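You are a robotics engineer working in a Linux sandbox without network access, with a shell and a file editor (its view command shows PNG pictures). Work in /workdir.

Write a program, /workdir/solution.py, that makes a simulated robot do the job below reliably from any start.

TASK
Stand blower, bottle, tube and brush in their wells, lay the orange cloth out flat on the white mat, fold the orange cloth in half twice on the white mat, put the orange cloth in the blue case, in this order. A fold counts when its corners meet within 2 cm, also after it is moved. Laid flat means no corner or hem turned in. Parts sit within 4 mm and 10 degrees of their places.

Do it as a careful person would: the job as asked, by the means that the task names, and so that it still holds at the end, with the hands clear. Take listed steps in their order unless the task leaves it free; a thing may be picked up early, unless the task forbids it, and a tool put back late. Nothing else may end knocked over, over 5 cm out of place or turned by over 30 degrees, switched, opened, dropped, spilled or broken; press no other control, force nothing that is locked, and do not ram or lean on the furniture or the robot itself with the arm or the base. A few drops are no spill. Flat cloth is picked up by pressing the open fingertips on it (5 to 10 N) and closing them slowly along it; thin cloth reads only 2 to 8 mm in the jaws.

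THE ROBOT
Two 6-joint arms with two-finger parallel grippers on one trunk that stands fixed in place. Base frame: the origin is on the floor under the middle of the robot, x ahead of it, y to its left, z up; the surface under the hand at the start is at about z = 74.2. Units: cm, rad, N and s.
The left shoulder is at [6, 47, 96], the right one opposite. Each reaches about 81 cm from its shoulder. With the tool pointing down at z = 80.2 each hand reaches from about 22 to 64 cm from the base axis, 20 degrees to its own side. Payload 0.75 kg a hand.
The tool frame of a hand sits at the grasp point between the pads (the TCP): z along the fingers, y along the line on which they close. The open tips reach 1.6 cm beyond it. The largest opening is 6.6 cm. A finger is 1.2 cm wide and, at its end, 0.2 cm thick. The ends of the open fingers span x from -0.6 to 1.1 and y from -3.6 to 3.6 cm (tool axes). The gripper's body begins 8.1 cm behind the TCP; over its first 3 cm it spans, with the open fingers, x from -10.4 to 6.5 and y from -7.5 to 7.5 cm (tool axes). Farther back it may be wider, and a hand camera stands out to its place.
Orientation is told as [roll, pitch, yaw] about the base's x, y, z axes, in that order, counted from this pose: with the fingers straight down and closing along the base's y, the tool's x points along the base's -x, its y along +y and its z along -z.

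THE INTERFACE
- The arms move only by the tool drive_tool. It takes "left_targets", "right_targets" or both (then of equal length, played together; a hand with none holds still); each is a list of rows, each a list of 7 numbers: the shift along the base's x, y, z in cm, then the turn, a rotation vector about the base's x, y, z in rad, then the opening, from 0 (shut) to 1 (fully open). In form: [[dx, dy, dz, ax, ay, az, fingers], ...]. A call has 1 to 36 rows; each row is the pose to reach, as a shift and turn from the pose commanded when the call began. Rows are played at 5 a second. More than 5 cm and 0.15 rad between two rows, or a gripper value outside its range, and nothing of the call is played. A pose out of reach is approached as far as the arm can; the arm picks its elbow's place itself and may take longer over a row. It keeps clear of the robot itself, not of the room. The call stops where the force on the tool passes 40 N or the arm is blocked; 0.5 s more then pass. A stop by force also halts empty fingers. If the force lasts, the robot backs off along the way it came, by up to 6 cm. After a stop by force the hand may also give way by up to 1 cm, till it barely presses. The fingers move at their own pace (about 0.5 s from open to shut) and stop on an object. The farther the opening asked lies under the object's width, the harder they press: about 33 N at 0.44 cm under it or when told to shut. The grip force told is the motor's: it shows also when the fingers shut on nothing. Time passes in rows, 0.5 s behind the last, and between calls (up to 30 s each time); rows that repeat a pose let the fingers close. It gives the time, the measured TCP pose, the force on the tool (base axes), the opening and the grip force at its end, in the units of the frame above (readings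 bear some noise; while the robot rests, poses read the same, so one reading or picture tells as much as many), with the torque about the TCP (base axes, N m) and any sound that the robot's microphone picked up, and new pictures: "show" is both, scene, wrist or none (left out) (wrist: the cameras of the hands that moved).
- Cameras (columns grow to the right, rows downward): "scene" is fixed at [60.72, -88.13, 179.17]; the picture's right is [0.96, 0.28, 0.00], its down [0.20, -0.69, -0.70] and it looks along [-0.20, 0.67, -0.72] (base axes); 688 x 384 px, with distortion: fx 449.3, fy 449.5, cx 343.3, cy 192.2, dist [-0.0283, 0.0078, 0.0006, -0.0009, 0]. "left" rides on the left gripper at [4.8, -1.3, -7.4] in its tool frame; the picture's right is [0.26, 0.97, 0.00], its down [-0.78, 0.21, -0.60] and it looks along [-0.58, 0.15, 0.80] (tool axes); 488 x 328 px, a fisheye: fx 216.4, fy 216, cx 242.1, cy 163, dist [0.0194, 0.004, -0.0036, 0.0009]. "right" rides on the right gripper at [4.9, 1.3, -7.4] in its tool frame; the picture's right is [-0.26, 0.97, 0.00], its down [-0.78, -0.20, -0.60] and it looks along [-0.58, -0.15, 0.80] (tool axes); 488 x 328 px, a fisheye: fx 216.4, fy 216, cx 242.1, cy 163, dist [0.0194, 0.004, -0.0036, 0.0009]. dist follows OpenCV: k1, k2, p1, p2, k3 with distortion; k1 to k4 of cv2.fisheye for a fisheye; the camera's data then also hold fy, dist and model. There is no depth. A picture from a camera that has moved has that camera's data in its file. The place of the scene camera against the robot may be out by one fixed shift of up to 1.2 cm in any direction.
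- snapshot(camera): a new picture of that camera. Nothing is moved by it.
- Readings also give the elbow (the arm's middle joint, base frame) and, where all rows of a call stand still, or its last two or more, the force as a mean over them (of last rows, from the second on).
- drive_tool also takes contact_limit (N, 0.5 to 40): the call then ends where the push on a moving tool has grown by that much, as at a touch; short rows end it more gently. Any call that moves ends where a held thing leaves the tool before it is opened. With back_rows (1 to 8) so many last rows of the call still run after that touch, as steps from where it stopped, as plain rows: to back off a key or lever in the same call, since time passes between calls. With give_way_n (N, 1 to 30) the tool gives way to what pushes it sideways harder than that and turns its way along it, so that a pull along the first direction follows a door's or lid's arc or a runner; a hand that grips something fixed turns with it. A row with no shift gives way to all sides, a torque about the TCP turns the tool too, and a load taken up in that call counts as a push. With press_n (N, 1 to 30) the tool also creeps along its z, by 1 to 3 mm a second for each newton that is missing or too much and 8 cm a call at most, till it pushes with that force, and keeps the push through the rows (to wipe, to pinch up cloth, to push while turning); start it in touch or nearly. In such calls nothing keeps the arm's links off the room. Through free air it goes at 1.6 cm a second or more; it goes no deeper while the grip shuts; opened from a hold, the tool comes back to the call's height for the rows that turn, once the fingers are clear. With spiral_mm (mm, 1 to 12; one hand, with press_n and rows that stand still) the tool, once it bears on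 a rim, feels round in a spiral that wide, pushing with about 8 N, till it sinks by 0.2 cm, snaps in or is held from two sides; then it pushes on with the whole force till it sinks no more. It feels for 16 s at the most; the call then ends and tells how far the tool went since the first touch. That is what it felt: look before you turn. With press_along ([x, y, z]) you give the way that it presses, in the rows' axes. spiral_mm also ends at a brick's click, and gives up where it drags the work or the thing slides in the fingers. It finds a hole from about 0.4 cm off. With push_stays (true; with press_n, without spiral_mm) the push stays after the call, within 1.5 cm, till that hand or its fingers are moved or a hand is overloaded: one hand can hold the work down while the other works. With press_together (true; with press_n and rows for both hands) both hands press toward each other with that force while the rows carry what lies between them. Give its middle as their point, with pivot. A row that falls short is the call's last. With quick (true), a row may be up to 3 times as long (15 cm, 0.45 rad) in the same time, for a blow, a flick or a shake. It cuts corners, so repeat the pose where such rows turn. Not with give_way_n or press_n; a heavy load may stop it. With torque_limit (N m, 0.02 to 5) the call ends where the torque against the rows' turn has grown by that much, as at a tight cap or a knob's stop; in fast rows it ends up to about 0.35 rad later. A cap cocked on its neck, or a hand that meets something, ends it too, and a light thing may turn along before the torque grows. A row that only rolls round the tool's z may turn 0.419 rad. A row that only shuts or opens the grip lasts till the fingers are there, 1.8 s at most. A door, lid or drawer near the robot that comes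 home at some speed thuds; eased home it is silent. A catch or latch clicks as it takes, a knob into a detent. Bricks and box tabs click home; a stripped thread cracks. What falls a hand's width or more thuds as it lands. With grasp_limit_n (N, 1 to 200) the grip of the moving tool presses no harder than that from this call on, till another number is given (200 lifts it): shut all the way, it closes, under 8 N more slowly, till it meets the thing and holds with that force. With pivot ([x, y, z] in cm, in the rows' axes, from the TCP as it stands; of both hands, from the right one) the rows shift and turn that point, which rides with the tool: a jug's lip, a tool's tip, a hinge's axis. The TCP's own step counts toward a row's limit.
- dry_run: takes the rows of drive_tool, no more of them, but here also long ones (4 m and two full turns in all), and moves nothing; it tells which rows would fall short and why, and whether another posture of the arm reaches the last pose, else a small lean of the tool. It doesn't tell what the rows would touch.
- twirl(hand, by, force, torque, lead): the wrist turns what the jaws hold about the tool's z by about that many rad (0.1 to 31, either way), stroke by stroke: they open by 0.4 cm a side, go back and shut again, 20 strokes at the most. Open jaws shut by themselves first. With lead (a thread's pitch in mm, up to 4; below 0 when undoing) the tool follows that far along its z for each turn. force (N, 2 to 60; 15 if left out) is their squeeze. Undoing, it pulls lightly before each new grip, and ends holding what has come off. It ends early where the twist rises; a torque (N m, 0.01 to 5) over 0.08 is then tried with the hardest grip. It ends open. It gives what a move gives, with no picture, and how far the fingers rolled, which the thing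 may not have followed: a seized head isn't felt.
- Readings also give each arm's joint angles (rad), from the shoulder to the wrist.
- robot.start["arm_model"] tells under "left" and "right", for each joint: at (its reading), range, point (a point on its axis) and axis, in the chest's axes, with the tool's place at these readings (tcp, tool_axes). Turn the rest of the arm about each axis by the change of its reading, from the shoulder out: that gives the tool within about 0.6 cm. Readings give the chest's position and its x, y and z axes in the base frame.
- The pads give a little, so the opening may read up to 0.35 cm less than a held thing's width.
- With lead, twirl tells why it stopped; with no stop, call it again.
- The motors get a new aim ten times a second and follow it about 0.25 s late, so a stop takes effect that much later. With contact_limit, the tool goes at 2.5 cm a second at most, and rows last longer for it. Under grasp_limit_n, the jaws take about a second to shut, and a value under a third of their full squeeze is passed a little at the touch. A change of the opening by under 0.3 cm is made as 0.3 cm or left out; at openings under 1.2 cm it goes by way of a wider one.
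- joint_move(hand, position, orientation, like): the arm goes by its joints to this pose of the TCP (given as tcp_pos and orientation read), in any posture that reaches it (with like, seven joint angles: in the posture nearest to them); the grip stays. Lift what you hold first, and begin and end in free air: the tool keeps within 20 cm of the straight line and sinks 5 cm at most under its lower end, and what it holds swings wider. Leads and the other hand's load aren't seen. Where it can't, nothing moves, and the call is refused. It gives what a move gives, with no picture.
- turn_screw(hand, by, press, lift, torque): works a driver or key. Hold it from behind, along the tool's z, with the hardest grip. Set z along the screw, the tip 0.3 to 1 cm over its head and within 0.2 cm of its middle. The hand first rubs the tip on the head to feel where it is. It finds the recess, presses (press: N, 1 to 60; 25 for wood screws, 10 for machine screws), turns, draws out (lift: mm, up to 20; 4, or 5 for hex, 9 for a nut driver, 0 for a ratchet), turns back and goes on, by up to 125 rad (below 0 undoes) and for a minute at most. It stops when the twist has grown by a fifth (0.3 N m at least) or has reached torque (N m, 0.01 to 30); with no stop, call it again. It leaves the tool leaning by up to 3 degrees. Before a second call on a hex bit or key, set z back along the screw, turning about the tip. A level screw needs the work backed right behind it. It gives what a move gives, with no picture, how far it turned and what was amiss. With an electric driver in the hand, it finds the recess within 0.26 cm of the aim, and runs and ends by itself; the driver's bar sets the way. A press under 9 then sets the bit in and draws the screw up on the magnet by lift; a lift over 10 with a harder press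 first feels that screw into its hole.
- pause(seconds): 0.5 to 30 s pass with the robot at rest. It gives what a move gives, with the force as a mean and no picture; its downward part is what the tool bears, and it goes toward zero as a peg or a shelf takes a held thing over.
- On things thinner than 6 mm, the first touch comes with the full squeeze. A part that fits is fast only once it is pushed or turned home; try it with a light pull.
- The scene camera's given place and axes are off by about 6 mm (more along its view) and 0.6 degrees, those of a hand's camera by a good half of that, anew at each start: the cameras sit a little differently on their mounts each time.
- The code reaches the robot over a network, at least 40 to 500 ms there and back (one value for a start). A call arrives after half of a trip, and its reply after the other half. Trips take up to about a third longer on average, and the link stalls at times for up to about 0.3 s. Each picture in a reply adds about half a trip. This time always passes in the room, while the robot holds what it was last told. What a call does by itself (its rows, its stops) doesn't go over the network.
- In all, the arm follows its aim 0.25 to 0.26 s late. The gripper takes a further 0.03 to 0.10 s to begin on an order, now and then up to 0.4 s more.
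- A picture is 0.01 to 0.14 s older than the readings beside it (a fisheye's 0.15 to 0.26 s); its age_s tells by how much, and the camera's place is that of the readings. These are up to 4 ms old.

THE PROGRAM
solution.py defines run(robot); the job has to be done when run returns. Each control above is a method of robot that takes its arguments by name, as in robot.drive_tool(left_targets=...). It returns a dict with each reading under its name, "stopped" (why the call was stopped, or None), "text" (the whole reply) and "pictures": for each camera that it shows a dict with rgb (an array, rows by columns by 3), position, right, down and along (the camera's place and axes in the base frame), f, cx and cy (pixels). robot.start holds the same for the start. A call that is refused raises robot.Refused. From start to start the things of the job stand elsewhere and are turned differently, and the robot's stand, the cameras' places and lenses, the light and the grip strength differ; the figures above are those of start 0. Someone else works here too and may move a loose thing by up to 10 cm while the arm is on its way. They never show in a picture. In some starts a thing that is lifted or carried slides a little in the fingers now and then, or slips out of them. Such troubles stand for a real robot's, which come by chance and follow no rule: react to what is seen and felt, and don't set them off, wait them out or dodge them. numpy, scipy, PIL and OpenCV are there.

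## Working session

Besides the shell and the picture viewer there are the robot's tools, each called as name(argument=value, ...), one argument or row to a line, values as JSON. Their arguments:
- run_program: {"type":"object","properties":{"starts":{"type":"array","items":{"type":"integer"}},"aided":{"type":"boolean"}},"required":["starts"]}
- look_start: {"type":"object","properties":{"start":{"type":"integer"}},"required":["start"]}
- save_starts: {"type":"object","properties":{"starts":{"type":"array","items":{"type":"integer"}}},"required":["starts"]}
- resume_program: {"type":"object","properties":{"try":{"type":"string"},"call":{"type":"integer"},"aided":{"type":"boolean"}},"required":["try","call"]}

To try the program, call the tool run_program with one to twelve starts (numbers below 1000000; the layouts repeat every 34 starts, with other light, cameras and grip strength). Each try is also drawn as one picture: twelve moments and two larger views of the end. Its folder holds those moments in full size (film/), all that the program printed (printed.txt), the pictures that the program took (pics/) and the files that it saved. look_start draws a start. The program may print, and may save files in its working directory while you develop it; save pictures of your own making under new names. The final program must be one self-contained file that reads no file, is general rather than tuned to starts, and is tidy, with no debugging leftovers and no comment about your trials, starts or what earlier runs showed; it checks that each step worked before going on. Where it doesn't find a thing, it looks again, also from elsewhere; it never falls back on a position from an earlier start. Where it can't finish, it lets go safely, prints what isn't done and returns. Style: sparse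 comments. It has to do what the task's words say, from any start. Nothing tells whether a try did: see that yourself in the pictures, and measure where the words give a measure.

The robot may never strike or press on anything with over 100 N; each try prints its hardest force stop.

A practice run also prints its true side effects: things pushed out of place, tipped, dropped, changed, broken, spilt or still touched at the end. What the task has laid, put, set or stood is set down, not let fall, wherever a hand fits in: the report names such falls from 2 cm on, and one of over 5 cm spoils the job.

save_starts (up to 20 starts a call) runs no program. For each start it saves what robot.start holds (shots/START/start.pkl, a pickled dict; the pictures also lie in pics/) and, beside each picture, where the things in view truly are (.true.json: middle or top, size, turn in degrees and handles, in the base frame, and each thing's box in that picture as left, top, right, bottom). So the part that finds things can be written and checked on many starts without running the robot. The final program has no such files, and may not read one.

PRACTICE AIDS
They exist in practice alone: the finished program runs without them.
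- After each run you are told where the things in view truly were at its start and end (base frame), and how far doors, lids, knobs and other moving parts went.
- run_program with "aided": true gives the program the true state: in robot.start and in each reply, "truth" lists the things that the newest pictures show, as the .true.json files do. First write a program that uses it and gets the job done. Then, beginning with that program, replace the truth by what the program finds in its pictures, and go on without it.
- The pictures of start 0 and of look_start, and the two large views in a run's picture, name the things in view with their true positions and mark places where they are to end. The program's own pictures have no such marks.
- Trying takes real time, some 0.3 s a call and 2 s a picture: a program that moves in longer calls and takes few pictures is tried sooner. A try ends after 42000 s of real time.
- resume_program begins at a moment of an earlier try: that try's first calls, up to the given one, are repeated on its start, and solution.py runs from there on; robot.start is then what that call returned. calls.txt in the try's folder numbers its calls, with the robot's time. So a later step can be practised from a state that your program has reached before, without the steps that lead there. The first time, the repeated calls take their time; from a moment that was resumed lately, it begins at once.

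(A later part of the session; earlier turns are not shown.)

resume_program(
  try="045_start3",
  call=388,
  aided=true,
)

```text
start 3: the program ran to its end; ended at 825 s after 75 calls; force stops 0; side effects: none; picture: runs/082_start3/film.png
truly, at the start (base frame, cm): black air blower middle [65.7, 27.0, 79.4], turned -166.0 degrees; white spray bottle middle [56.9, 35.1, 79.1], turned 154.0 degrees; yellow swab tube middle [44.6, 55.5, 78.2], turned 93.0 degrees; red keyboard brush middle [54.5, 29.1, 78.6], turned -87.0 degrees; orange cloth middle [31.4, 35.8, 75.7], its own corners [[27.6, 35.3, 74.1], [34.2, 29.2, 74.1], [34.2, 30.2, 76.7], [34.9, 48.3, 74.2]], 24% lying open; white mat top [43.5, 6.0, 74.2], turned -90.0 degrees; blue case top [37.0, -27.5, 74.4], turned -90.0 degrees; blue case middle [40.2, -27.5, 75.5], turned -90.0 degrees
truly, at the end (base frame, cm): black air blower middle [51.3, -19.9, 79.8], turned 75.0 degrees; white spray bottle middle [51.5, -26.3, 79.5], turned 95.0 degrees; yellow swab tube middle [51.3, -31.6, 78.6], turned 29.0 degrees; red keyboard brush middle [51.4, -36.6, 79.0], turned -137.0 degrees; orange cloth middle [37.5, 5.8, 75.0], its own corners [[52.4, 6.4, 74.3], [34.6, 11.0, 76.5], [32.5, 21.5, 74.3], [30.4, -5.2, 74.3]], 45% lying open; white mat top [43.5, 6.0, 74.2], turned -90.0 degrees; blue case top [36.8, -27.9, 74.4], turned -90.0 degrees; blue case middle [40.0, -27.9, 75.5], turned -90.0 degrees
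```

resume_program(
  try="045_start3",
  call=388,
  aided=true,
)

```text
start 3: the program ran to its end; ended at 826 s after 84 calls; force stops 0; side effects: none; picture: runs/083_start3/film.png
truly, at the start (base frame, cm): black air blower middle [65.7, 27.0, 79.4], turned -166.0 degrees; white spray bottle middle [56.9, 35.1, 79.1], turned 154.0 degrees; yellow swab tube middle [44.6, 55.5, 78.2], turned 93.0 degrees; red keyboard brush middle [54.5, 29.1, 78.6], turned -87.0 degrees; orange cloth middle [31.4, 35.8, 75.7], its own corners [[27.6, 35.3, 74.1], [34.2, 29.2, 74.1], [34.2, 30.2, 76.7], [34.9, 48.3, 74.2]], 24% lying open; white mat top [43.5, 6.0, 74.2], turned -90.0 degrees; blue case top [37.0, -27.5, 74.4], turned -90.0 degrees; blue case middle [40.2, -27.5, 75.5], turned -90.0 degrees
truly, at the end (base frame, cm): black air blower middle [51.3, -19.9, 79.8], turned 75.0 degrees; white spray bottle middle [51.5, -26.3, 79.5], turned 95.0 degrees; yellow swab tube middle [51.3, -31.6, 78.6], turned 29.0 degrees; red keyboard brush middle [51.4, -36.6, 79.0], turned -137.0 degrees; orange cloth middle [45.1, 6.3, 74.6], its own corners [[58.9, -3.3, 74.3], [60.0, 19.2, 74.4], [31.1, 20.8, 74.3], [33.5, -7.2, 74.3]], 87% lying open; white mat top [43.5, 6.0, 74.2], turned -90.0 degrees; blue case top [36.8, -27.9, 74.4], turned -90.0 degrees; blue case middle [40.0, -27.9, 75.5], turned -90.0 degrees
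```

```bash
cd /workdir; python3 many.py 2 | grep -v "  stroke \|^SEEN\|shape\|^down" | sed -e 's/   */ /g'
```

```text
runs/082_start3
VAR {'seq': [[1, 0.3, 1.4], [-1, 1.4, 0.3], [1, 2.2, 0.8], [-1, 0.8, 2.2]]}
lay 1 0.3 1.4 [0, 3]
laid mid [46.44 5.48] 0:(14.8 -13.3 0.1) 1:(12.9 13.8 0.1) 2:(-15.3 14.0 0.4) 3:(-12.2 -14.4 0.1) pairs [27.17 28.2 28.57 27.02 40.64 37.75] [] top 75.8
lay -1 1.4 0.3 [0, 0]
laid mid [40.77 6.73] 0:(13.8 -13.1 0.1) 1:(14.3 12.4 0.3) 2:(-14.8 11.9 0.1) 3:(-13.4 -11.3 0.1) pairs [25.51 29.1 23.24 27.26 37.99 36.46] [] top 77.1
lay 1 2.2 0.8 [0, 0]
STOP 51 stopped in row 5 (right hand): the held thing left the tool; the commanded pose is now the measured one
 draw stopped in row 5 (right hand): the held thing left the tool; the commanded pose is now the measured one [0.25, 0.0]
LOST the cloth has slipped
laid mid [37.32 8.96] 0:(15.0 -1.6 0.1) 1:(-2.7 2.1 2.1) 2:(-5.3 12.6 0.1) 3:(-6.9 -13.1 0.1) pairs [18.19 11. 25.75 24.74 24.77 15.9 ] [] top 77.3
lay -1 0.8 2.2 [0, 0]
LOST the cloth did not come between the fingers
laid mid [37.37 8.48] 0:(14.9 -2.0 0.1) 1:(-2.9 2.6 2.3) 2:(-5.0 13.1 0.1) 3:(-7.1 -13.6 0.1) pairs [18.52 10.93 26.78 24.87 24.98 16.88] [] top 77.3
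runs/083_start3
VAR {'in': 2, 'seq': [[1, 0.3, 1.4], [-1, 1.4, 0.3], [1, 2.2, 0.8], [-1, 0.8, 2.2]]}
lay 1 0.3 1.4 [0, 3]
laid mid [45.97 4.98] 0:(14.4 -12.3 0.3) 1:(14.1 12.7 0.3) 2:(-15.0 14.6 0.6) 3:(-13.6 -14.9 0.1) pairs [25. 29.16 29.54 28.12 39.85 39.1 ] [] top 75.9
lay -1 1.4 0.3 [0, 0]
laid mid [40.12 4.71] 0:(13.1 -15.5 0.3) 1:(15.2 13.6 0.7) 2:(-14.1 12.3 0.1) 3:(-14.1 -10.4 0.1) pairs [29.08 29.33 22.8 27.66 38.89 37.88] [] top 76.9
lay 1 2.2 0.8 [0, 0]
laid mid [46.12 6.96] 0:(13.4 -9.3 0.2) 1:(14.2 9.5 0.3) 2:(-14.6 14.1 0.1) 3:(-12.9 -14.3 0.1) pairs [18.82 29.17 28.45 26.77 36.49 36.07] [] top 77.1
lay -1 0.8 2.2 [0, 0]
LOST the cloth did not come between the fingers
laid mid [45.77 7.43] 0:(13.0 -10.7 0.1) 1:(14.1 11.8 0.2) 2:(-14.8 13.4 0.1) 3:(-12.4 -14.6 0.1) pairs [22.53 28.94 28.1 25.7 36.79 37.41] [] top 77.2
```

View /workdir/v/a.png

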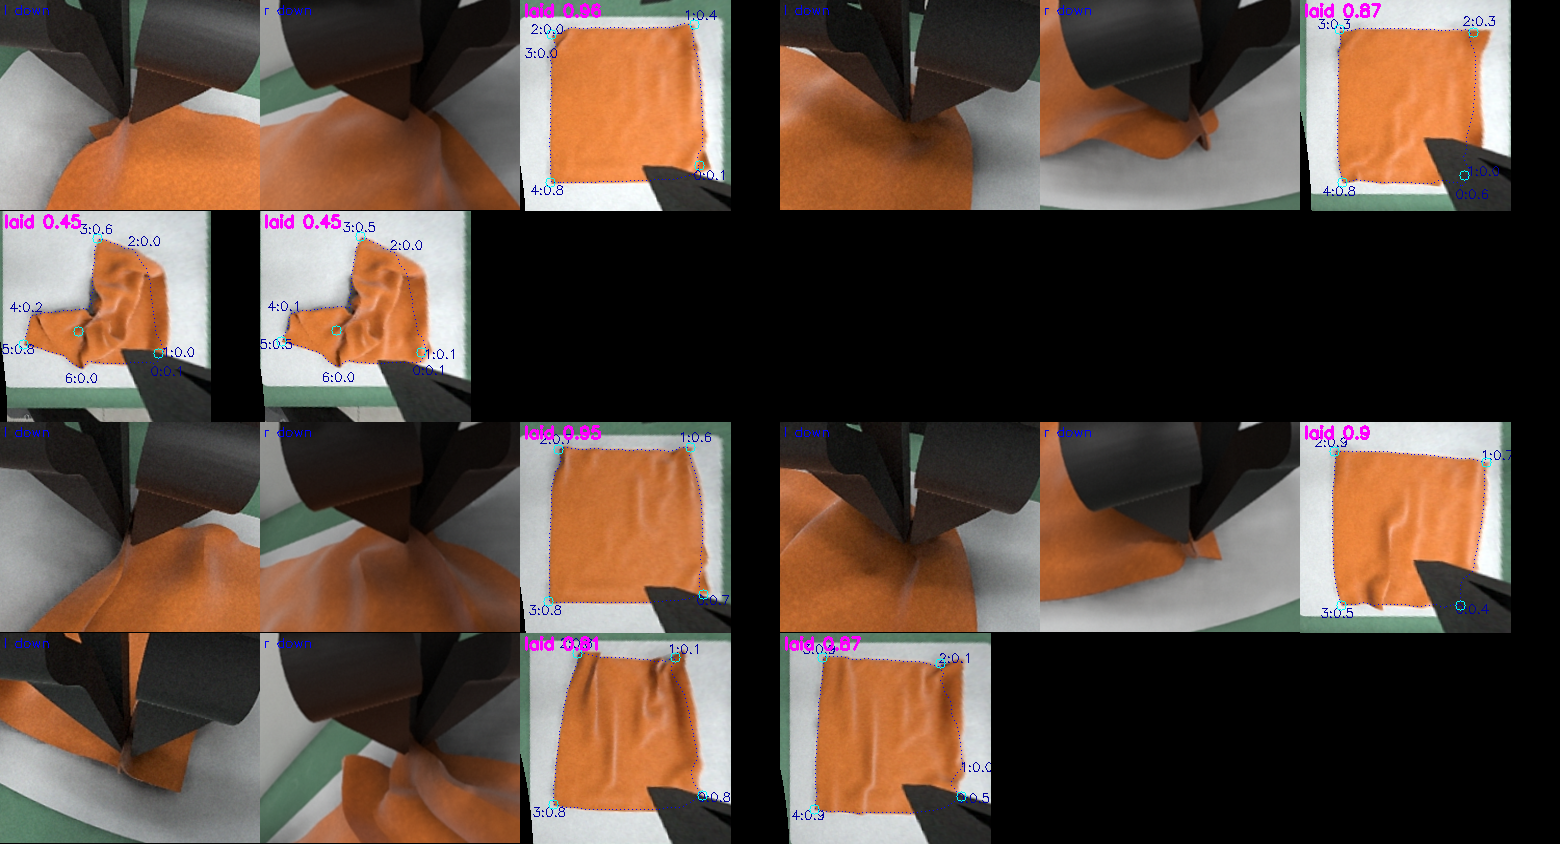

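```bash
cd /workdir; ls; wc -l src/*.py; cat build.sh; cat queue.json
```

```text
both.py
brief.sh
build.sh
cal1.pkl
cal1.py
cal13.pkl
cal2.py
cam0.py
cloth.py
dev.py
e1.py
e10.py
e11.py
e12.py
e13.py
e14.py
e15.py
e16.py
e17.py
e18.py
e19.py
e2.py
e20.py
e21.py
e22.py
e23.py
e24.py
e25.py
e26.py
e27.py
e28.py
e29.py
e3.py
e30.py
e31.py
e32.py
e33.py
e34.py
e35.py
e36.py
e37.py
e38.py
e39.py
e4.py
e40.py
e41.py
e42.py
e43.py
e44.py
e5.py
e6.py
e7.py
e8.py
e9.py
full.py
kin0.py
lib.py
many.py
multi.py
notes.py
pics
queue.json
runs
shots
show.sh
solution.py
src
src_bak1
src_bak2
src_bak3
src_bak4
src_bak5
src_bak6
start0
t.py
t2.py
t3.py
t4.py
v
   649 src/a_core.py
    90 src/b_survey.py
   217 src/c_things.py
   487 src/d_items.py
   128 src/e_outline.py
   349 src/f_cloth.py
   114 src/g_fold.py
    65 src/h_job.py
    15 src/z_run.py
  2114 total
#!/bin/bash
# usage: build.sh [experiment.py]
cd /workdir
if [ -n "$1" ]; then cat src/[a-y]_*.py dev.py "$1" > solution.py; else cat src/[a-z]_*.py | grep -v "#D$" > solution.py; fi
cat src/[a-y]_*.py dev.py > lib.py
python3 -c "import ast;ast.parse(open('solution.py').read())"
[{"in": 1, "sweep": 3, "seq": [[1, 0.3, 1.4], [-1, 1.4, 0.3], [1, 2.2, 0.8], [-1, 0.8, 2.2]]}]
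```

```bash
cd /workdir; cat src/f_cloth.py
```

```text
# ---------------------------------------------------------------- handling cloth

HAND_BALLS = np.array([(-8, 0, -11, 2.5), (-4, 0, -11, 2.5), (4.5, 0, -9, 2.5), (0, 5, -10.5, 2.5), (0, -5, -10.5, 2.5),
                       (0, 0, -12, 3.5), (0, 0, -18, 4), (0, 0, -4.5, 2.5), (0, 0, -1, 1.5)])


def hands_gap(first, second):
    a, b = (p + HAND_BALLS[:, :3] @ R.T for p, R in (first, second))
    return np.min(norm(a[:, None] - b) - HAND_BALLS[:, 3] - HAND_BALLS[:, 3:])


class Grip:
    """Where the open fingertips come down on the cloth, the bearing on which they close, and how they shift meanwhile."""

    def __init__(self, point, closing, width, drift=np.zeros(3), lean=np.zeros(3), slope=0.0):
        self.point, self.closing, self.width = at_height(point, MAT_Z), closing, width
        self.drift, self.lean, self.slope = drift, lean, slope
        self.pose = None


class ClothHands(ItemHands):
    """Looks at the cloth, pinches it and lets go of it."""

    def __init__(self, robot):
        super().__init__(robot)
        self.cloth_at = self.outline = None
        self.misses = 0
        self.wary = True

    def cloth_views(self, centre, height, dip):
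        """Pictures from two sides, by both hands where both get there."""
        poses = {arm: self.viewpoint(arm, centre, height, -arm.side * np.pi / 2 - bearing(centre - arm.shoulder), 0.7, dip)
                 for arm in self.arms if abs(centre[1]) < 22}
        if poses and None not in poses.values() and hands_gap(*poses.values()) > 2:
            self.move({arm: [(at_height(arm.pose[0], max(arm.pose[0][2], 86)), arm.pose[1]), pose] for arm, pose in poses.items()},
                      dict.fromkeys(poses, 1.0), step=3.5, rest=2)
            return [self.look(arm) for arm in self.arms]
        arm = min(self.arms, key=lambda arm: norm(centre - arm.shoulder))
        return [view for swing in (0.6, -0.6) if (view := self.look_at(arm, centre, height - 5, swing + dip - 0.37))]

    def see_cloth(self, height=37.0):
        places = [self.cloth_at] + [self.mat.point(x, y) for x, y in ((-8, 35), (0, 0), (12, 35), (-5, -30))]
        for centre in [place for place in places if place is not None]:
            try:
                outline = Outline(self.cloth_views(centre, height, 0.37), centre)
                if norm((outline.centre - centre)[:2]) > 9:
                    outline = Outline(self.cloth_views(outline.centre, height, 0.37), outline.centre)
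                if not outline.whole:
                    outline = Outline(outline.views + self.cloth_views(outline.centre, height, 0.62), outline.centre)
            except Lost:
                continue
            self.cloth_at, self.outline = outline.centre, outline
            note(self, outline)  #D
            return outline
        raise Trouble("the cloth is nowhere to be seen")

    def can_take(self, arm, grip):
        pose = grip.pose = (arm.level_hand if grip.width else arm.hand)(grip.point, grip.closing, grip.lean)
        return (bool(pose) and self.room(pose) > 1 and hand_gap(pose, grip.width, self.obstacles()) > 0.5
                and arm.reaches(pose, (pose[0] + 5 * UP, pose[1])))

    def bear_down(self, rows, press=4, **options):
        """Plays rows of (shift, opening) while the fingertips press on the table."""
        targets = {arm.name + "_targets": [[*map(float, shift), 0.0, 0.0, 0.0, float(grip)] for shift, grip in steps]
                   for arm, steps in rows.items()}
        for arm, steps in rows.items():
            arm.grip = steps[-1][1]
        return self.call("drive_tool", **targets, press_n=press, press_along=[0, 0, -1], **options)["stopped"]

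    def land(self, arms, press=4):
        for _ in range(5):
            before = {arm: arm.tip[2] for arm in arms}
            self.bear_down({arm: [(np.zeros(3), arm.grip)] * 4 for arm in arms}, press)
            if all(before[arm] - arm.tip[2] < 0.04 or arm.force[2] > press + 1.5 for arm in arms):
                break

    def touch_down(self, grips, press):
        """Presses the open fingertips, both bearing alike, on the cloth."""
        tips = {arm: grip.point + abs(grip.slope) * grip.width / 2 * UP for arm, grip in grips.items()}
        axes = {arm: rot(grip.slope * heading(grip.closing - np.pi / 2)) @ grip.pose[1] for arm, grip in grips.items()}

        def above(height):
            return {arm: [(tips[arm] + height * UP - axes[arm] @ TIP, axes[arm])] for arm in grips}

        if len(grips) == 1:
            self.take_turn(*grips)
        elif hands_gap(*[grip.pose for grip in grips.values()]) < 1:
            raise OutOfReach("the hands would meet")
        self.move(above(10.0), dict.fromkeys(grips, 1.0), step=3)
        self.wary = not (self.wary and any(self.outline.moved_in(self.look(arm)) for arm in grips))
        if not self.wary:
            raise Lost("the cloth is not where it was")
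        for _ in range(3):
            self.move(above(2.5), {arm: grip.width / FULL_OPEN for arm, grip in grips.items()}, step=2)
            self.move(above(0.5), step=1.2)
            self.land(grips, press)
            miss = {arm: at_height(arm.tip - grip.point, 0.0) for arm, grip in grips.items()}
            log("  down", *[np.r_[miss[a][:2], slope(a), a.tip[2], a.force[2]] for a in grips])  #D
            tilt = {arm: (arm.slope - grip.slope) * (grip.width > 0) for arm, grip in grips.items()}
            if all(abs(tilt[arm]) < 0.014 + 0.15 * abs(grip.slope) and norm(miss[arm]) < (0.4 if grip.width else 1.0) for arm, grip in grips.items()):
                return
            for arm in grips:
                tips[arm] = tips[arm] - 0.8 * miss[arm]
                axes[arm] = rot(0.8 * tilt[arm] * np.cross(UP, axes[arm][:, 1])) @ axes[arm]

    def pinch(self, grips, press=4, squeeze=15, thickness=0.07):
        self.touch_down(grips, press)
        shares = np.r_[np.linspace(0, 1, 7)[1:], 1, 1]
        for _ in range(4):
            gaps = {arm: arm.opening * (arm.opening > 1.2) for arm in grips}
            stopped = self.bear_down({arm: [(s * gaps[arm] / grip.width * grip.drift, (1 - s) * gaps[arm] / FULL_OPEN) for s in shares]
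                                      for arm, grip in grips.items()}, press, grasp_limit_n=squeeze)
            log("  closing", stopped, [(a.opening, self.reading[a.name + "_grasp_force"]) for a in grips])  #D
            if not stopped:
                break
        self.call("pause", seconds=1.0)
        rel(self, "  pinched")  #D
        if any(arm.opening < thickness for arm in grips):
            self.misses += 1
            self.unpinch(grips)
            raise Lost("the cloth did not come between the fingers")

    def unpinch(self, grips):
        """Opens the fingers on the table, so that they draw the pinched place smooth again."""
        self.land(grips, 3)
        shares = np.r_[np.linspace(0, 1, 7)[1:], 1]
        rows = {}
        for arm, grip in grips.items():
            back = -rot(UP * (arm.closing - grip.closing)) @ grip.drift
            rows[arm] = [(s * back, s * grip.width / FULL_OPEN) for s in shares]
        self.bear_down(rows, 3, grasp_limit_n=200)
        self.lift_off(grips)

    def lift_off(self, arms):
        self.move({arm: [(arm.pose[0] + 6 * UP, arm.pose[1])] for arm in arms}, step=1.5)

    def release(self, sweeps, leans=None):
        """Opens a little and smooths the pinched place down along each hand's sweep."""
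        self.fingers(dict.fromkeys(sweeps, 0.3), grasp_limit_n=200)
        self.trace({arm: [(arm.tip + sweep + rise * UP, arm.closing) for rise in (0, 7)] for arm, sweep in sweeps.items()},
                   step=1.0, leans=leans)

    def draw(self, routes, **options):
        """Moves hands that hold cloth."""
        stopped = self.trace(routes, **options)
        if stopped or any(arm.opening < 0.04 for arm in routes):
            log("  draw", stopped, [a.opening for a in routes])  #D
            raise Lost("the cloth has slipped")

    def drop_safely(self):
        """Lays down on the mat whatever cloth is still in a hand."""
        holding = [arm for arm in self.arms if arm.grip == 0 and arm.opening > 0.04]
        empty = [arm for arm in self.arms if arm not in holding]
        if empty:
            self.park(*empty)
            self.fingers(dict.fromkeys(empty, 1.0), grasp_limit_n=200)
        if holding:
            middle = np.mean([arm.tip for arm in holding], 0)
            place = self.mat.point(-8, 2 * sum(arm.side for arm in holding), 1.5)
            stations = at_height(middle, max(middle[2], MAT_Z + 14)), at_height(place, max(middle[2], MAT_Z + 14)), place
            self.trace({arm: [(arm.tip + station - middle, arm.closing) for station in stations] for arm in holding})
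            self.release(dict.fromkeys(holding, np.zeros(3)))
            self.cloth_at = self.mat.point(-4, 0)


# ---------------------------------------------------------------- spreading the cloth

class Spreader(ClothHands):
    """Hangs the cloth by its likeliest corners and lays it down, again and again, till it lies flat."""

    def corner_grips(self, arm, outline, vertex, toward):
        """Ways to pinch a vertex. Cloth rises in a fold when the fingers close along a hem; on the bias it only shrinks."""
        width = 3.6 + 0.7 * (self.misses % 3)
        grips = []
        for way in sorted(vertex.ways, key=lambda way: -way @ toward, reverse=self.misses % 2 == 1):
            inward = np.cross(UP, way) * np.sign(cross(vertex.outward, way))
            point = vertex.point + (width / 2 + V.get(arm.name, 0.7) + 1.3 / np.tan(np.clip(vertex.angle, 0.7, 1.8))) * way + 1.3 * inward
            grips += [Grip(point, bearing(way) + flip, width, width / 2 * way) for flip in (0, np.pi)]
        for skew in np.arange(1, 13) * np.pi / 6 + np.pi / 3:
            grips.append(Grip(vertex.point - 3.4 * vertex.outward, bearing(vertex.outward) + skew, 5.2))
        for rank, grip in enumerate(grips):
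            grip.rank = min(rank // 2, 3)
            if outline.depth(grip.point)[0] > 0.6 and self.case.gap(grip.point) > 4 and self.can_take(arm, grip):
                yield grip

    @staticmethod
    def twist(arm, point, closing):
        return wrap(closing - np.pi / 2 - bearing(point - arm.shoulder))

    def turns_freely(self, arm, grip, stations):
        """Whether the wrist can follow to these (point, turn)."""
        start = self.twist(arm, grip.point, grip.closing) + bearing(grip.point - arm.shoulder)
        return all(abs(start + turn - bearing(point - arm.shoulder)) < 2.65 for point, turn in [(grip.point, 0)] + stations)

    def drape(self, outline, vertex):
        """The left hand hangs the cloth by one corner and draws it out across the mat; gives whether it could."""
        arm = self.left
        end = next((p for y in np.arange(-11, 10) if norm(((p := self.mat.point(-6, y)) - arm.shoulder)[:2]) < 66), self.mat.point(-6, 10))
        start = self.mat.point(-6, min(self.mat.local(end)[1] + 55, 47))
        turn = wrap(self.mat.yaw - np.pi / 2 - bearing(vertex.outward))
        for grip, turn in itertools.product(self.corner_grips(arm, outline, vertex, -vertex.outward), (turn, turn - 2 * np.pi * np.sign(turn))):
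            early = turn - np.clip(turn, -1, 1)
            if self.turns_freely(arm, grip, [(start, early), (end, turn)]):
                break
        else:
            return False
        log("drape", outline.vertices.index(vertex), grip.rank, self.mat.local(grip.point), grip.closing, turn)  #D
        self.pinch({arm: grip})
        early, late, way = grip.closing + early, grip.closing + turn, unit(end - start)
        self.draw({arm: [(grip.point + 12 * UP, grip.closing), (start + 42 * UP, early)]}, step=2.5)
        self.cloth_at = end - 17 * way
        self.draw({arm: [(start + 4 * way + 36 * UP, early), (start + 22 * way + 25 * UP, late),
                         (end - 7 * way + 4 * UP, late), (end + 0.6 * UP, late)]})
        self.unpinch({arm: grip})
        return True

    def lay_plan(self, outline, a, b):
        """How the left hand takes vertex a and the right hand b: grips, their turns and the way to draw; or None."""
        line = b.point - a.point
        turn = wrap(self.mat.yaw - np.pi / 2 - bearing(line))
        if abs(turn) > 1.9:
            return None
        way = -np.sign(cross(line, outline.centre - a.point))
        options = []
        for arm, vertex in zip(self.arms, (a, b)):
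            own = turn + np.clip(wrap(self.mat.yaw + np.arctan2(arm.side, way) - bearing(vertex.outward) - turn), -1.2, 1.2)
            stations = [(self.mat.point(x, 11 * arm.side), own) for x in (-20, 15)]
            options.append([(grip, own) for grip in self.corner_grips(arm, outline, vertex, arm.side * line)
                            if self.turns_freely(arm, grip, stations)][:4])
        for (left, left_turn), (right, right_turn) in sorted(itertools.product(*options), key=lambda pair: pair[0][0].rank + pair[1][0].rank):
            if hands_gap(left.pose, right.pose) > 1.5:
                return {self.left: left, self.right: right}, {self.left: left_turn, self.right: right_turn}, way
        return None

    def lay(self, grips, turns, way, taut):
        """Hangs the cloth between both hands and lays it down while drawing it away from the robot (way 1) or towards it (-1)."""
        self.pinch(grips)
        HOOK(self, "pinched")  #D
        self.cloth_at = middle = self.mat.centre
        first, line = (self.left.tip + self.right.tip) / 2, self.left.tip - self.right.tip
        half, skew = norm(line) / 2, wrap(bearing(line) - np.pi / 2 - self.mat.yaw)
        # where each hand is from the held hem once the cloth hangs
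        insets = {arm: 1.3 + (grip.width - 0.6) * np.cos(grip.closing + turns[arm] - self.mat.yaw) ** 2 for arm, grip in grips.items()}

        def hold(x, z, share=1.0):
            centre = at_height(first + share * (middle + x * self.mat.R[:, 0] - first), MAT_Z + z)
            across = heading(self.mat.yaw + np.pi / 2 + (1 - share) * skew)
            return {arm: (centre + arm.side * half * across - share * way * insets[arm] * self.mat.R[:, 0], grip.closing + share * turns[arm])
                    for arm, grip in grips.items()}

        def along(*places, **options):
            self.draw({arm: [place[arm] for place in places] for arm in self.arms}, **options)

        half -= 0.5
        along(hold(0, 8, 0), hold(0, 20, 0.3), hold(0, 28, 0.65), hold(0, 33))
        while half < 17 and not taut:
            half += 0.6
            along(hold(0, 33), step=0.5)
            reached = (self.left.tip - self.right.tip) @ self.mat.R[:, 1] / 2
            pull = (self.right.force - self.left.force) @ self.mat.R[:, 1] / 2
            log("   pull", half, reached, pull)  #D
            if pull > 9 or (pull > 3 and reached < half - 0.25):
                half = reached - 0.5
                break
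        log("  hang", ct(self)); HOOK(self, "hang")  #D
        ahead = middle[0]
        near, far = max(STAND_X + 4.5 - ahead, -28), min(66.5 - ahead, FAR_WALL - 9)
        start, end = (near, np.clip(near + 37, 11, 16.5)) if way > 0 else (far, max(-16.5, far - 39))
        along(hold(start, 31))
        along(*[hold(start + share * (end - start), z) for share, z in ((0.12, 27.5), (0.3, 23), (0.5, 17), (0.9, 5), (1, 2.8))])
        half -= V.get("in", 0)
        along(hold(end, 0.6), step=0.8)
        HOOK(self, "down")  #D
        self.release({arm: -V.get("sweep", 0) * arm.side * self.mat.R[:, 1] for arm in grips})

    def haul(self, outline):
        """Lifts the cloth by any place that a hand can take and brings it to the mat."""
        inside = outline.grid.xy[::14, ::14][outline.mask[::14, ::14]]
        places = sorted(at_height(inside, MAT_Z), key=lambda place: norm(place - outline.centre))
        for place, arm, swing in itertools.product(places, self.arms, (0, 0.7, -0.7, 1.4, -1.4)):
            grip = Grip(place, bearing(place - arm.shoulder) + np.pi / 2 + swing, 5.0)
            if outline.depth(place)[0] > 2 and self.can_take(arm, grip) and hand_gap(grip.pose, grip.width, self.case.spheres()) > 0.5:
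                log("haul", arm.name, place)  #D
                self.pinch({arm: grip}, press=7)
                self.draw({arm: [(place + 32 * UP, grip.closing)]})
                return self.drop_safely()
        raise Trouble("the cloth is out of reach")

    def stroke_start(self, arm, corner, outward, inward):
        """Where the shut fingers can come down to stroke along a hem and off its corner, or None."""
        for inset, roll, lean in itertools.product((0.9, 1.8, 2.8), (0, np.pi), (0, 0.2, 0.4)):
            start, end = (Grip(corner + inset * inward - back * outward, bearing(arm.side * outward) + roll, 0.0, lean=lean * outward)
                          for back in (6.0, -1.0))
            if self.can_take(arm, start) and self.can_take(arm, end):
                return start
        return None

    def smooth(self, outline, ways=(1, -1)):
        """One hand pins the far or near hem while the other strokes along it, which takes the creases out of the corner."""
        near_right, far_right, far_left, near_left = corners = outline.quad()
        for way, (pin, arm) in itertools.product(ways, itertools.permutations(self.arms)):
            ends = (far_left, far_right) if way > 0 else (near_left, near_right)
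            across, inward = unit(ends[0] - ends[1]), unit(corners.mean(0) - np.mean(ends, 0))
            grips = {hand: self.stroke_start(hand, end, hand.side * across, inward) for hand, end in zip(self.arms, ends)}
            log("  stroke", [g and (g.point, g.closing) for g in grips.values()])  #D
            if all(grips.values()):
                self.touch_down(grips, 2)
                self.bear_down({pin: [(np.zeros(3), 0.0)] * 4}, 14, push_stays=True)
                self.bear_down({arm: [(run * arm.side * across, 0.0) for run in np.linspace(0.7, 7.7, 11)]}, 2)
                log("   stroked", pin.force, pin.tip - grips[pin].point, arm.force, arm.tip - grips[arm].point); rel(self, "   ")  #D
                self.lift_off(grips)

    def square_up(self, outline):
        """Draws the ends of the shorter diagonal apart."""
        near_right, far_right, far_left, near_left = outline.quad()
        short, long = sorted(((far_left, near_right), (near_left, far_right)), key=lambda ends: norm(ends[0] - ends[1]))
        along, lack = unit(short[0] - short[1]), (norm(long[0] - long[1]) - norm(short[0] - short[1])) / 2
        grips = {arm: Grip(end - 2.5 * arm.side * along, bearing(end - arm.shoulder) + np.pi / 2, 0.0) for arm, end in zip(self.arms, short)}
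        if all(self.can_take(arm, grip) for arm, grip in grips.items()):
            self.touch_down(grips, 3)
            d0 = norm(self.left.tip - self.right.tip)  #D
            self.bear_down({arm: [(share * (lack + V.get("over", 0.8)) / 2 * arm.side * along, 0.0) for share in (0.3, 0.6, 1, 1)] for arm in grips}, 3)
            log("   squared", lack, norm(self.left.tip - self.right.tip) - d0); rel(self, "   ")  #D
            self.lift_off(grips)

    def pair_score(self, outline, a, b):
        """How likely two vertices are the ends of one hem, and whether that hem is seen to lie straight."""
        line = b.point - a.point
        apart = norm(line)
        in_line = min(max(way @ line for way in a.ways), -min(way @ line for way in b.ways)) > 0.96 * apart
        hem = in_line and abs(apart - SIDE) < 2
        beyond = np.mean(cross(line, outline.grid.xy[outline.mask] - a.point[:2]) > 0)
        score = (a.score + 0.15) * (b.score + 0.15) * np.exp(-abs(apart - SIDE) / 15 - min(beyond, 1 - beyond) / 0.25)
        return score * (3 if hem else 1) * (0.25 if apart > SIDE + 2 and outline.area > 380 else 1) * (1 if beyond > 0.5 else 2), hem

    def spread_once(self, outline):
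        couples = [(a, b) for a, b in itertools.permutations(outline.vertices, 2) if norm(a.point - b.point) > 15 and outline.area > 260]
        for (score, hem), a, b in sorted([(self.pair_score(outline, a, b), a, b) for a, b in couples], key=lambda option: -option[0][0]):
            plan = self.lay_plan(outline, a, b)
            if plan:
                log("lay", outline.vertices.index(a), outline.vertices.index(b), score, hem, [g.rank for g in plan[0].values()], np.array([*plan[1].values()]), plan[2])  #D
                return self.lay(*plan, hem)
        if self.case.gap(outline.centre) > 0:
            for vertex in sorted(outline.vertices, key=lambda v: -(v.score + 0.2) * norm(v.point - outline.centre) ** 2):
                if self.drape(outline, vertex):
                    return None
        return self.haul(outline)
```

```bash
cd /workdir; cat src/g_fold.py src/h_job.py src/z_run.py
```

```text
# ---------------------------------------------------------------- folding the cloth and putting it away

HANDY = np.array([44.0, 4.5])  # a place within easy reach of both hands
SLANT = 0.6  # the second fold is laid down turned by this much, which suits the reach of both


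class Folder(Spreader):
    """A fold is made by hanging the cloth from its middle line and laying it down, which lines the halves up by itself."""

    def first_fold(self, outline):
        near_right, far_right, far_left, near_left = outline.quad()
        middles = (near_left + far_left) / 2, (near_right + far_right) / 2
        across, way = unit(middles[0] - middles[1]), self.mat.R[:, 0]
        grips = {arm: Grip(middle - 2 * arm.side * across, bearing(across) - arm.side * np.pi / 2, 4.0) for arm, middle in zip(self.arms, middles)}
        if not all(self.can_take(arm, grip) for arm, grip in grips.items()):
            raise OutOfReach("the cloth's sides are out of reach")
        self.pinch(grips)
        first = (self.left.tip + self.right.tip) / 2
        end = self.mat.point(*np.clip(self.mat.local(HANDY), (-4.6, -3.3), (10, 3.3)))
        offsets = {arm: 0.98 * at_height(arm.tip - first, 0.0) for arm in grips}
        turn = wrap(bearing(self.mat.R[:, 1]) - bearing(across))

        def along(*places, **options):
            self.draw({arm: [(at_height(point, MAT_Z + z) + rot(UP * share * turn) @ offsets[arm], grip.closing + share * turn)
                             for point, z, share in places] for arm, grip in grips.items()}, step=1.5, **options)

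        self.cloth_at = end - 5 * way
        along((first, 17, 0), (end - 20 * way, 17, 1), rest=4)
        rel(self, "  hang")  #D
        along(*[(end - back * way, z, 1) for back, z in ((18.4, 14), (14, 11), (4, 4), (0, 1.1))])
        rel(self, "  down")  #D
        self.release(dict.fromkeys(grips, 4 * way))

    def raise_ridge(self, point, along):
        """Fingers that close only part of the way push both layers up into a ridge that stays; gives how far it has shifted."""
        grip = Grip(point, bearing(along), 6.5)
        arm = next((arm for arm in self.arms if self.can_take(arm, grip)), None)
        if not arm:
            raise OutOfReach("the cloth's middle is out of reach")
        self.touch_down({arm: grip}, 9)
        o0 = truth(self, "cloth") and cc(self)  #D
        self.bear_down({arm: [(np.zeros(3), width / FULL_OPEN) for width in (5.7, 5.0, 4.2, 3.5, 2.7, 2.7)]}, 9, grasp_limit_n=200)
        shift = (arm.tip - grip.point) @ along * along
        self.go(arm, (arm.pose[0] + 7 * UP, arm.pose[1]), step=1.5)
        log(" ridge", arm.name, shift, o0 is not None and (cc(self) - o0) @ along)  #D
        return shift

    def second_fold(self, outline):
        """The hands take the ends of a ridge by its flanks, the right one leaning in over the hems."""
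        near_right, far_right, far_left, near_left = outline.quad()
        near, far = (near_left + near_right) / 2, (far_left + far_right) / 2
        along = unit(near_left + far_left - near_right - far_right)
        inward, closing = np.cross(along, UP), bearing(along)
        shift = self.raise_ridge(near + 5.5 * inward, along)
        points = {self.left: far - 1.8 * inward + 0.6 * shift, self.right: near + 2.8 * inward + shift}
        leans = {self.right: 0.6 * inward}
        self.move({arm: [arm.hand(point + 10 * UP, closing, leans.get(arm, np.zeros(3)))] for arm, point in points.items()},
                  dict.fromkeys(points, 4.6 / FULL_OPEN), step=3)
        for height in (3, 1.4, 0.7):
            self.trace({arm: [(point + height * UP, closing)] for arm, point in points.items()}, step=1.0, leans=leans)
        wide(self, "open", self.right); o0 = truth(self, "cloth") and cc(self)  #D
        self.fingers(dict.fromkeys(points, 0.0), rows=5, grasp_limit_n=200)
        self.call("pause", seconds=0.5)
        log(" shut", [(a.opening, a.tip - p) for a, p in points.items()], o0 is not None and (cc(self) - o0) @ along); wide(self, "shut", self.right)  #D
        turned = self.mat.yaw + SLANT
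        way = heading(turned - np.pi / 2)
        end = self.mat.point(*np.clip(self.mat.local(HANDY), (-0.5, -4), (6, 4)))
        offsets = {arm: 0.98 * rot(UP * (turned - bearing(inward))) @ (point - points[self.left]) for arm, point in points.items()}
        self.cloth_at = end - 5 * way + offsets[self.right] / 2
        self.draw({arm: [(point + 16 * UP, closing)] for arm, point in points.items()}, step=1.5, leans=leans)
        leans = {self.right: 0.6 * heading(turned)}

        def lay(*places, **options):
            self.draw({arm: [(end - back * way + z * UP + offset, turned + np.pi / 2) for back, z in places]
                       for arm, offset in offsets.items()}, step=1.5, leans=leans, **options)

        lay((22, 17), rest=4)
        rel(self, "hang"); snap(self, "hang", self.right)  #D
        lay((20.5, 14), (16, 11), (8, 5), (3, 3.5))
        leans = {self.left: -0.4 * way, self.right: leans[self.right] - 0.3 * way}
        lay((0, 1.6))
        rel(self, "down"); wide(self, "down", self.right)  #D
        self.release(dict.fromkeys(points, 3 * UP + 2 * way), leans)

    def in_case(self, outline):
        return np.abs(self.case.local(outline.points)[:, :2]).max() < Case.HALF

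    def stow(self, outline):
        """The inner finger holds the layers down while the outer one rolls the fold up; the cloth is then drawn in over the wall."""
        arm, back = self.right, self.case.R[:, 1]
        near_right, far_right, far_left, near_left = outline.quad(self.mat.yaw + SLANT)
        inward = unit(near_left + far_left - near_right - far_right)
        grip = Grip((near_right + far_right) / 2 + 1.6 * inward, bearing(inward), 5.8, 2.9 * inward, slope=0.03)
        if not self.can_take(arm, grip):
            raise OutOfReach("the folded cloth is out of reach")
        self.pinch({arm: grip}, press=5, squeeze=200, thickness=0.25)
        rel(self, "  pinch"); snap(self, "stow", arm)  #D

        def past_wall(*places):
            return {arm: [(self.case.point(0, Case.HALF - way, Case.FLOOR + z), bearing(back)) for way, z in places]}

        self.draw({arm: [(arm.tip + inward + 7.5 * UP, grip.closing)]}, step=1.2)
        rough = Case.guess(self.scene(), self.mat)
        log("  case off", rough and rough.place - self.case.place)  #D
        if rough and norm(rough.centre - self.case.centre) > 2:
            self.place_case(rough)
        self.cloth_at = self.case.point(0, 0, Case.FLOOR)
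        self.draw(past_wall((-5, 7.5)), step=1.2); rel(self, "  dragged")  #D
        self.draw(past_wall((0, 8.5), (5, 8), (11, 5.5)), step=1.2)
        rel(self, "  over")  #D
        self.draw(past_wall((15, 2)), step=1.2, leans={arm: 0.5 * back})
        self.release({arm: 2.5 * (UP - back)}, {arm: 0.5 * back})


# ---------------------------------------------------------------- the job

ROUNDS = 45


class Job(Folder):
    def __init__(self, robot):
        super().__init__(robot)
        self.cloth_state = "not laid flat, folded or in the case"

    def pack_items(self):
        self.locate_case()
        for item in self.items:
            self.pack(item)
            log("PACKED", item.name, self.reading["t"])  #D
        self.heap = self.heap[:0]

    def next_step(self, outline, folds, last):
        """What to do with the cloth as it is seen now, and with how many sound folds that leaves it."""
        if folds and outline.is_folded(folds):
            return (self.second_fold, 2) if folds == 1 else (self.stow, 2)
        square = outline.area > 740 and outline.sides().min() > 26 and abs(wrap(outline.yaw() - self.mat.yaw)) < 0.4
        if square and np.abs(self.mat.local(outline.points)).max() < MAT_HALF + 0.3:
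            if last != self.smooth:
                return self.smooth, 0
            if outline.is_folded(0):
                return self.first_fold, 1
        return self.spread_once, 0

    def pack_cloth(self):
        """Where a step has gone wrong it is tried again, or the cloth is spread anew."""
        folds, last, stuck = 0, None, False
        for _ in range(ROUNDS):
            if folds == 2:
                self.park(self.left)
                self.locate_case()
            outline = self.see_cloth(37 - 5 * folds)
            log("   shape", folds, outline.sides(), *outline.dents(), "CALL", self.ncalls); rel(self, "   true")  #D
            if folds == 2 and self.in_case(outline) and outline.is_folded(2):
                self.cloth_state = None
                return
            step, after = (self.spread_once, 0) if stuck else self.next_step(outline, folds, last)
            log("STEP", step.__name__)  #D
            folds, stuck = min(folds, after), False
            self.cloth_state = ("not laid flat, folded or in the case", "not folded twice or in the case", "not in the case")[folds]
            try:
                step(outline)
                folds, last = after, step
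            except (Lost, OutOfReach) as trouble:
                log("LOST", repr(trouble), traceback.format_exc()[-300:] if isinstance(trouble, OutOfReach) else "")  #D
                stuck = isinstance(trouble, OutOfReach)
                self.drop_safely()
        raise Trouble("the cloth does not come right")

    def let_go_of_all(self):
        if self.held:
            self.rid_hand()
        self.drop_safely()
        self.park(*self.arms)

    def undone(self):
        missing = [f"the {item.name} is not in its well" for item in self.items if item not in self.packed]
        return missing + [f"the cloth is {self.cloth_state}"] * bool(self.cloth_state)


def run(robot):
    job = Job(robot)
    try:
        job.calibrate()
        job.pack_items()
        job.pack_cloth()
        job.park(*job.arms)
    except Trouble as trouble:
        print(f"Stopped: {trouble}. Not done: {'; '.join(job.undone()) or 'nothing'}.")
        try:
            job.let_go_of_all()
        except Trouble as further:
            print(f"The hands could not be cleared: {further}.")
```

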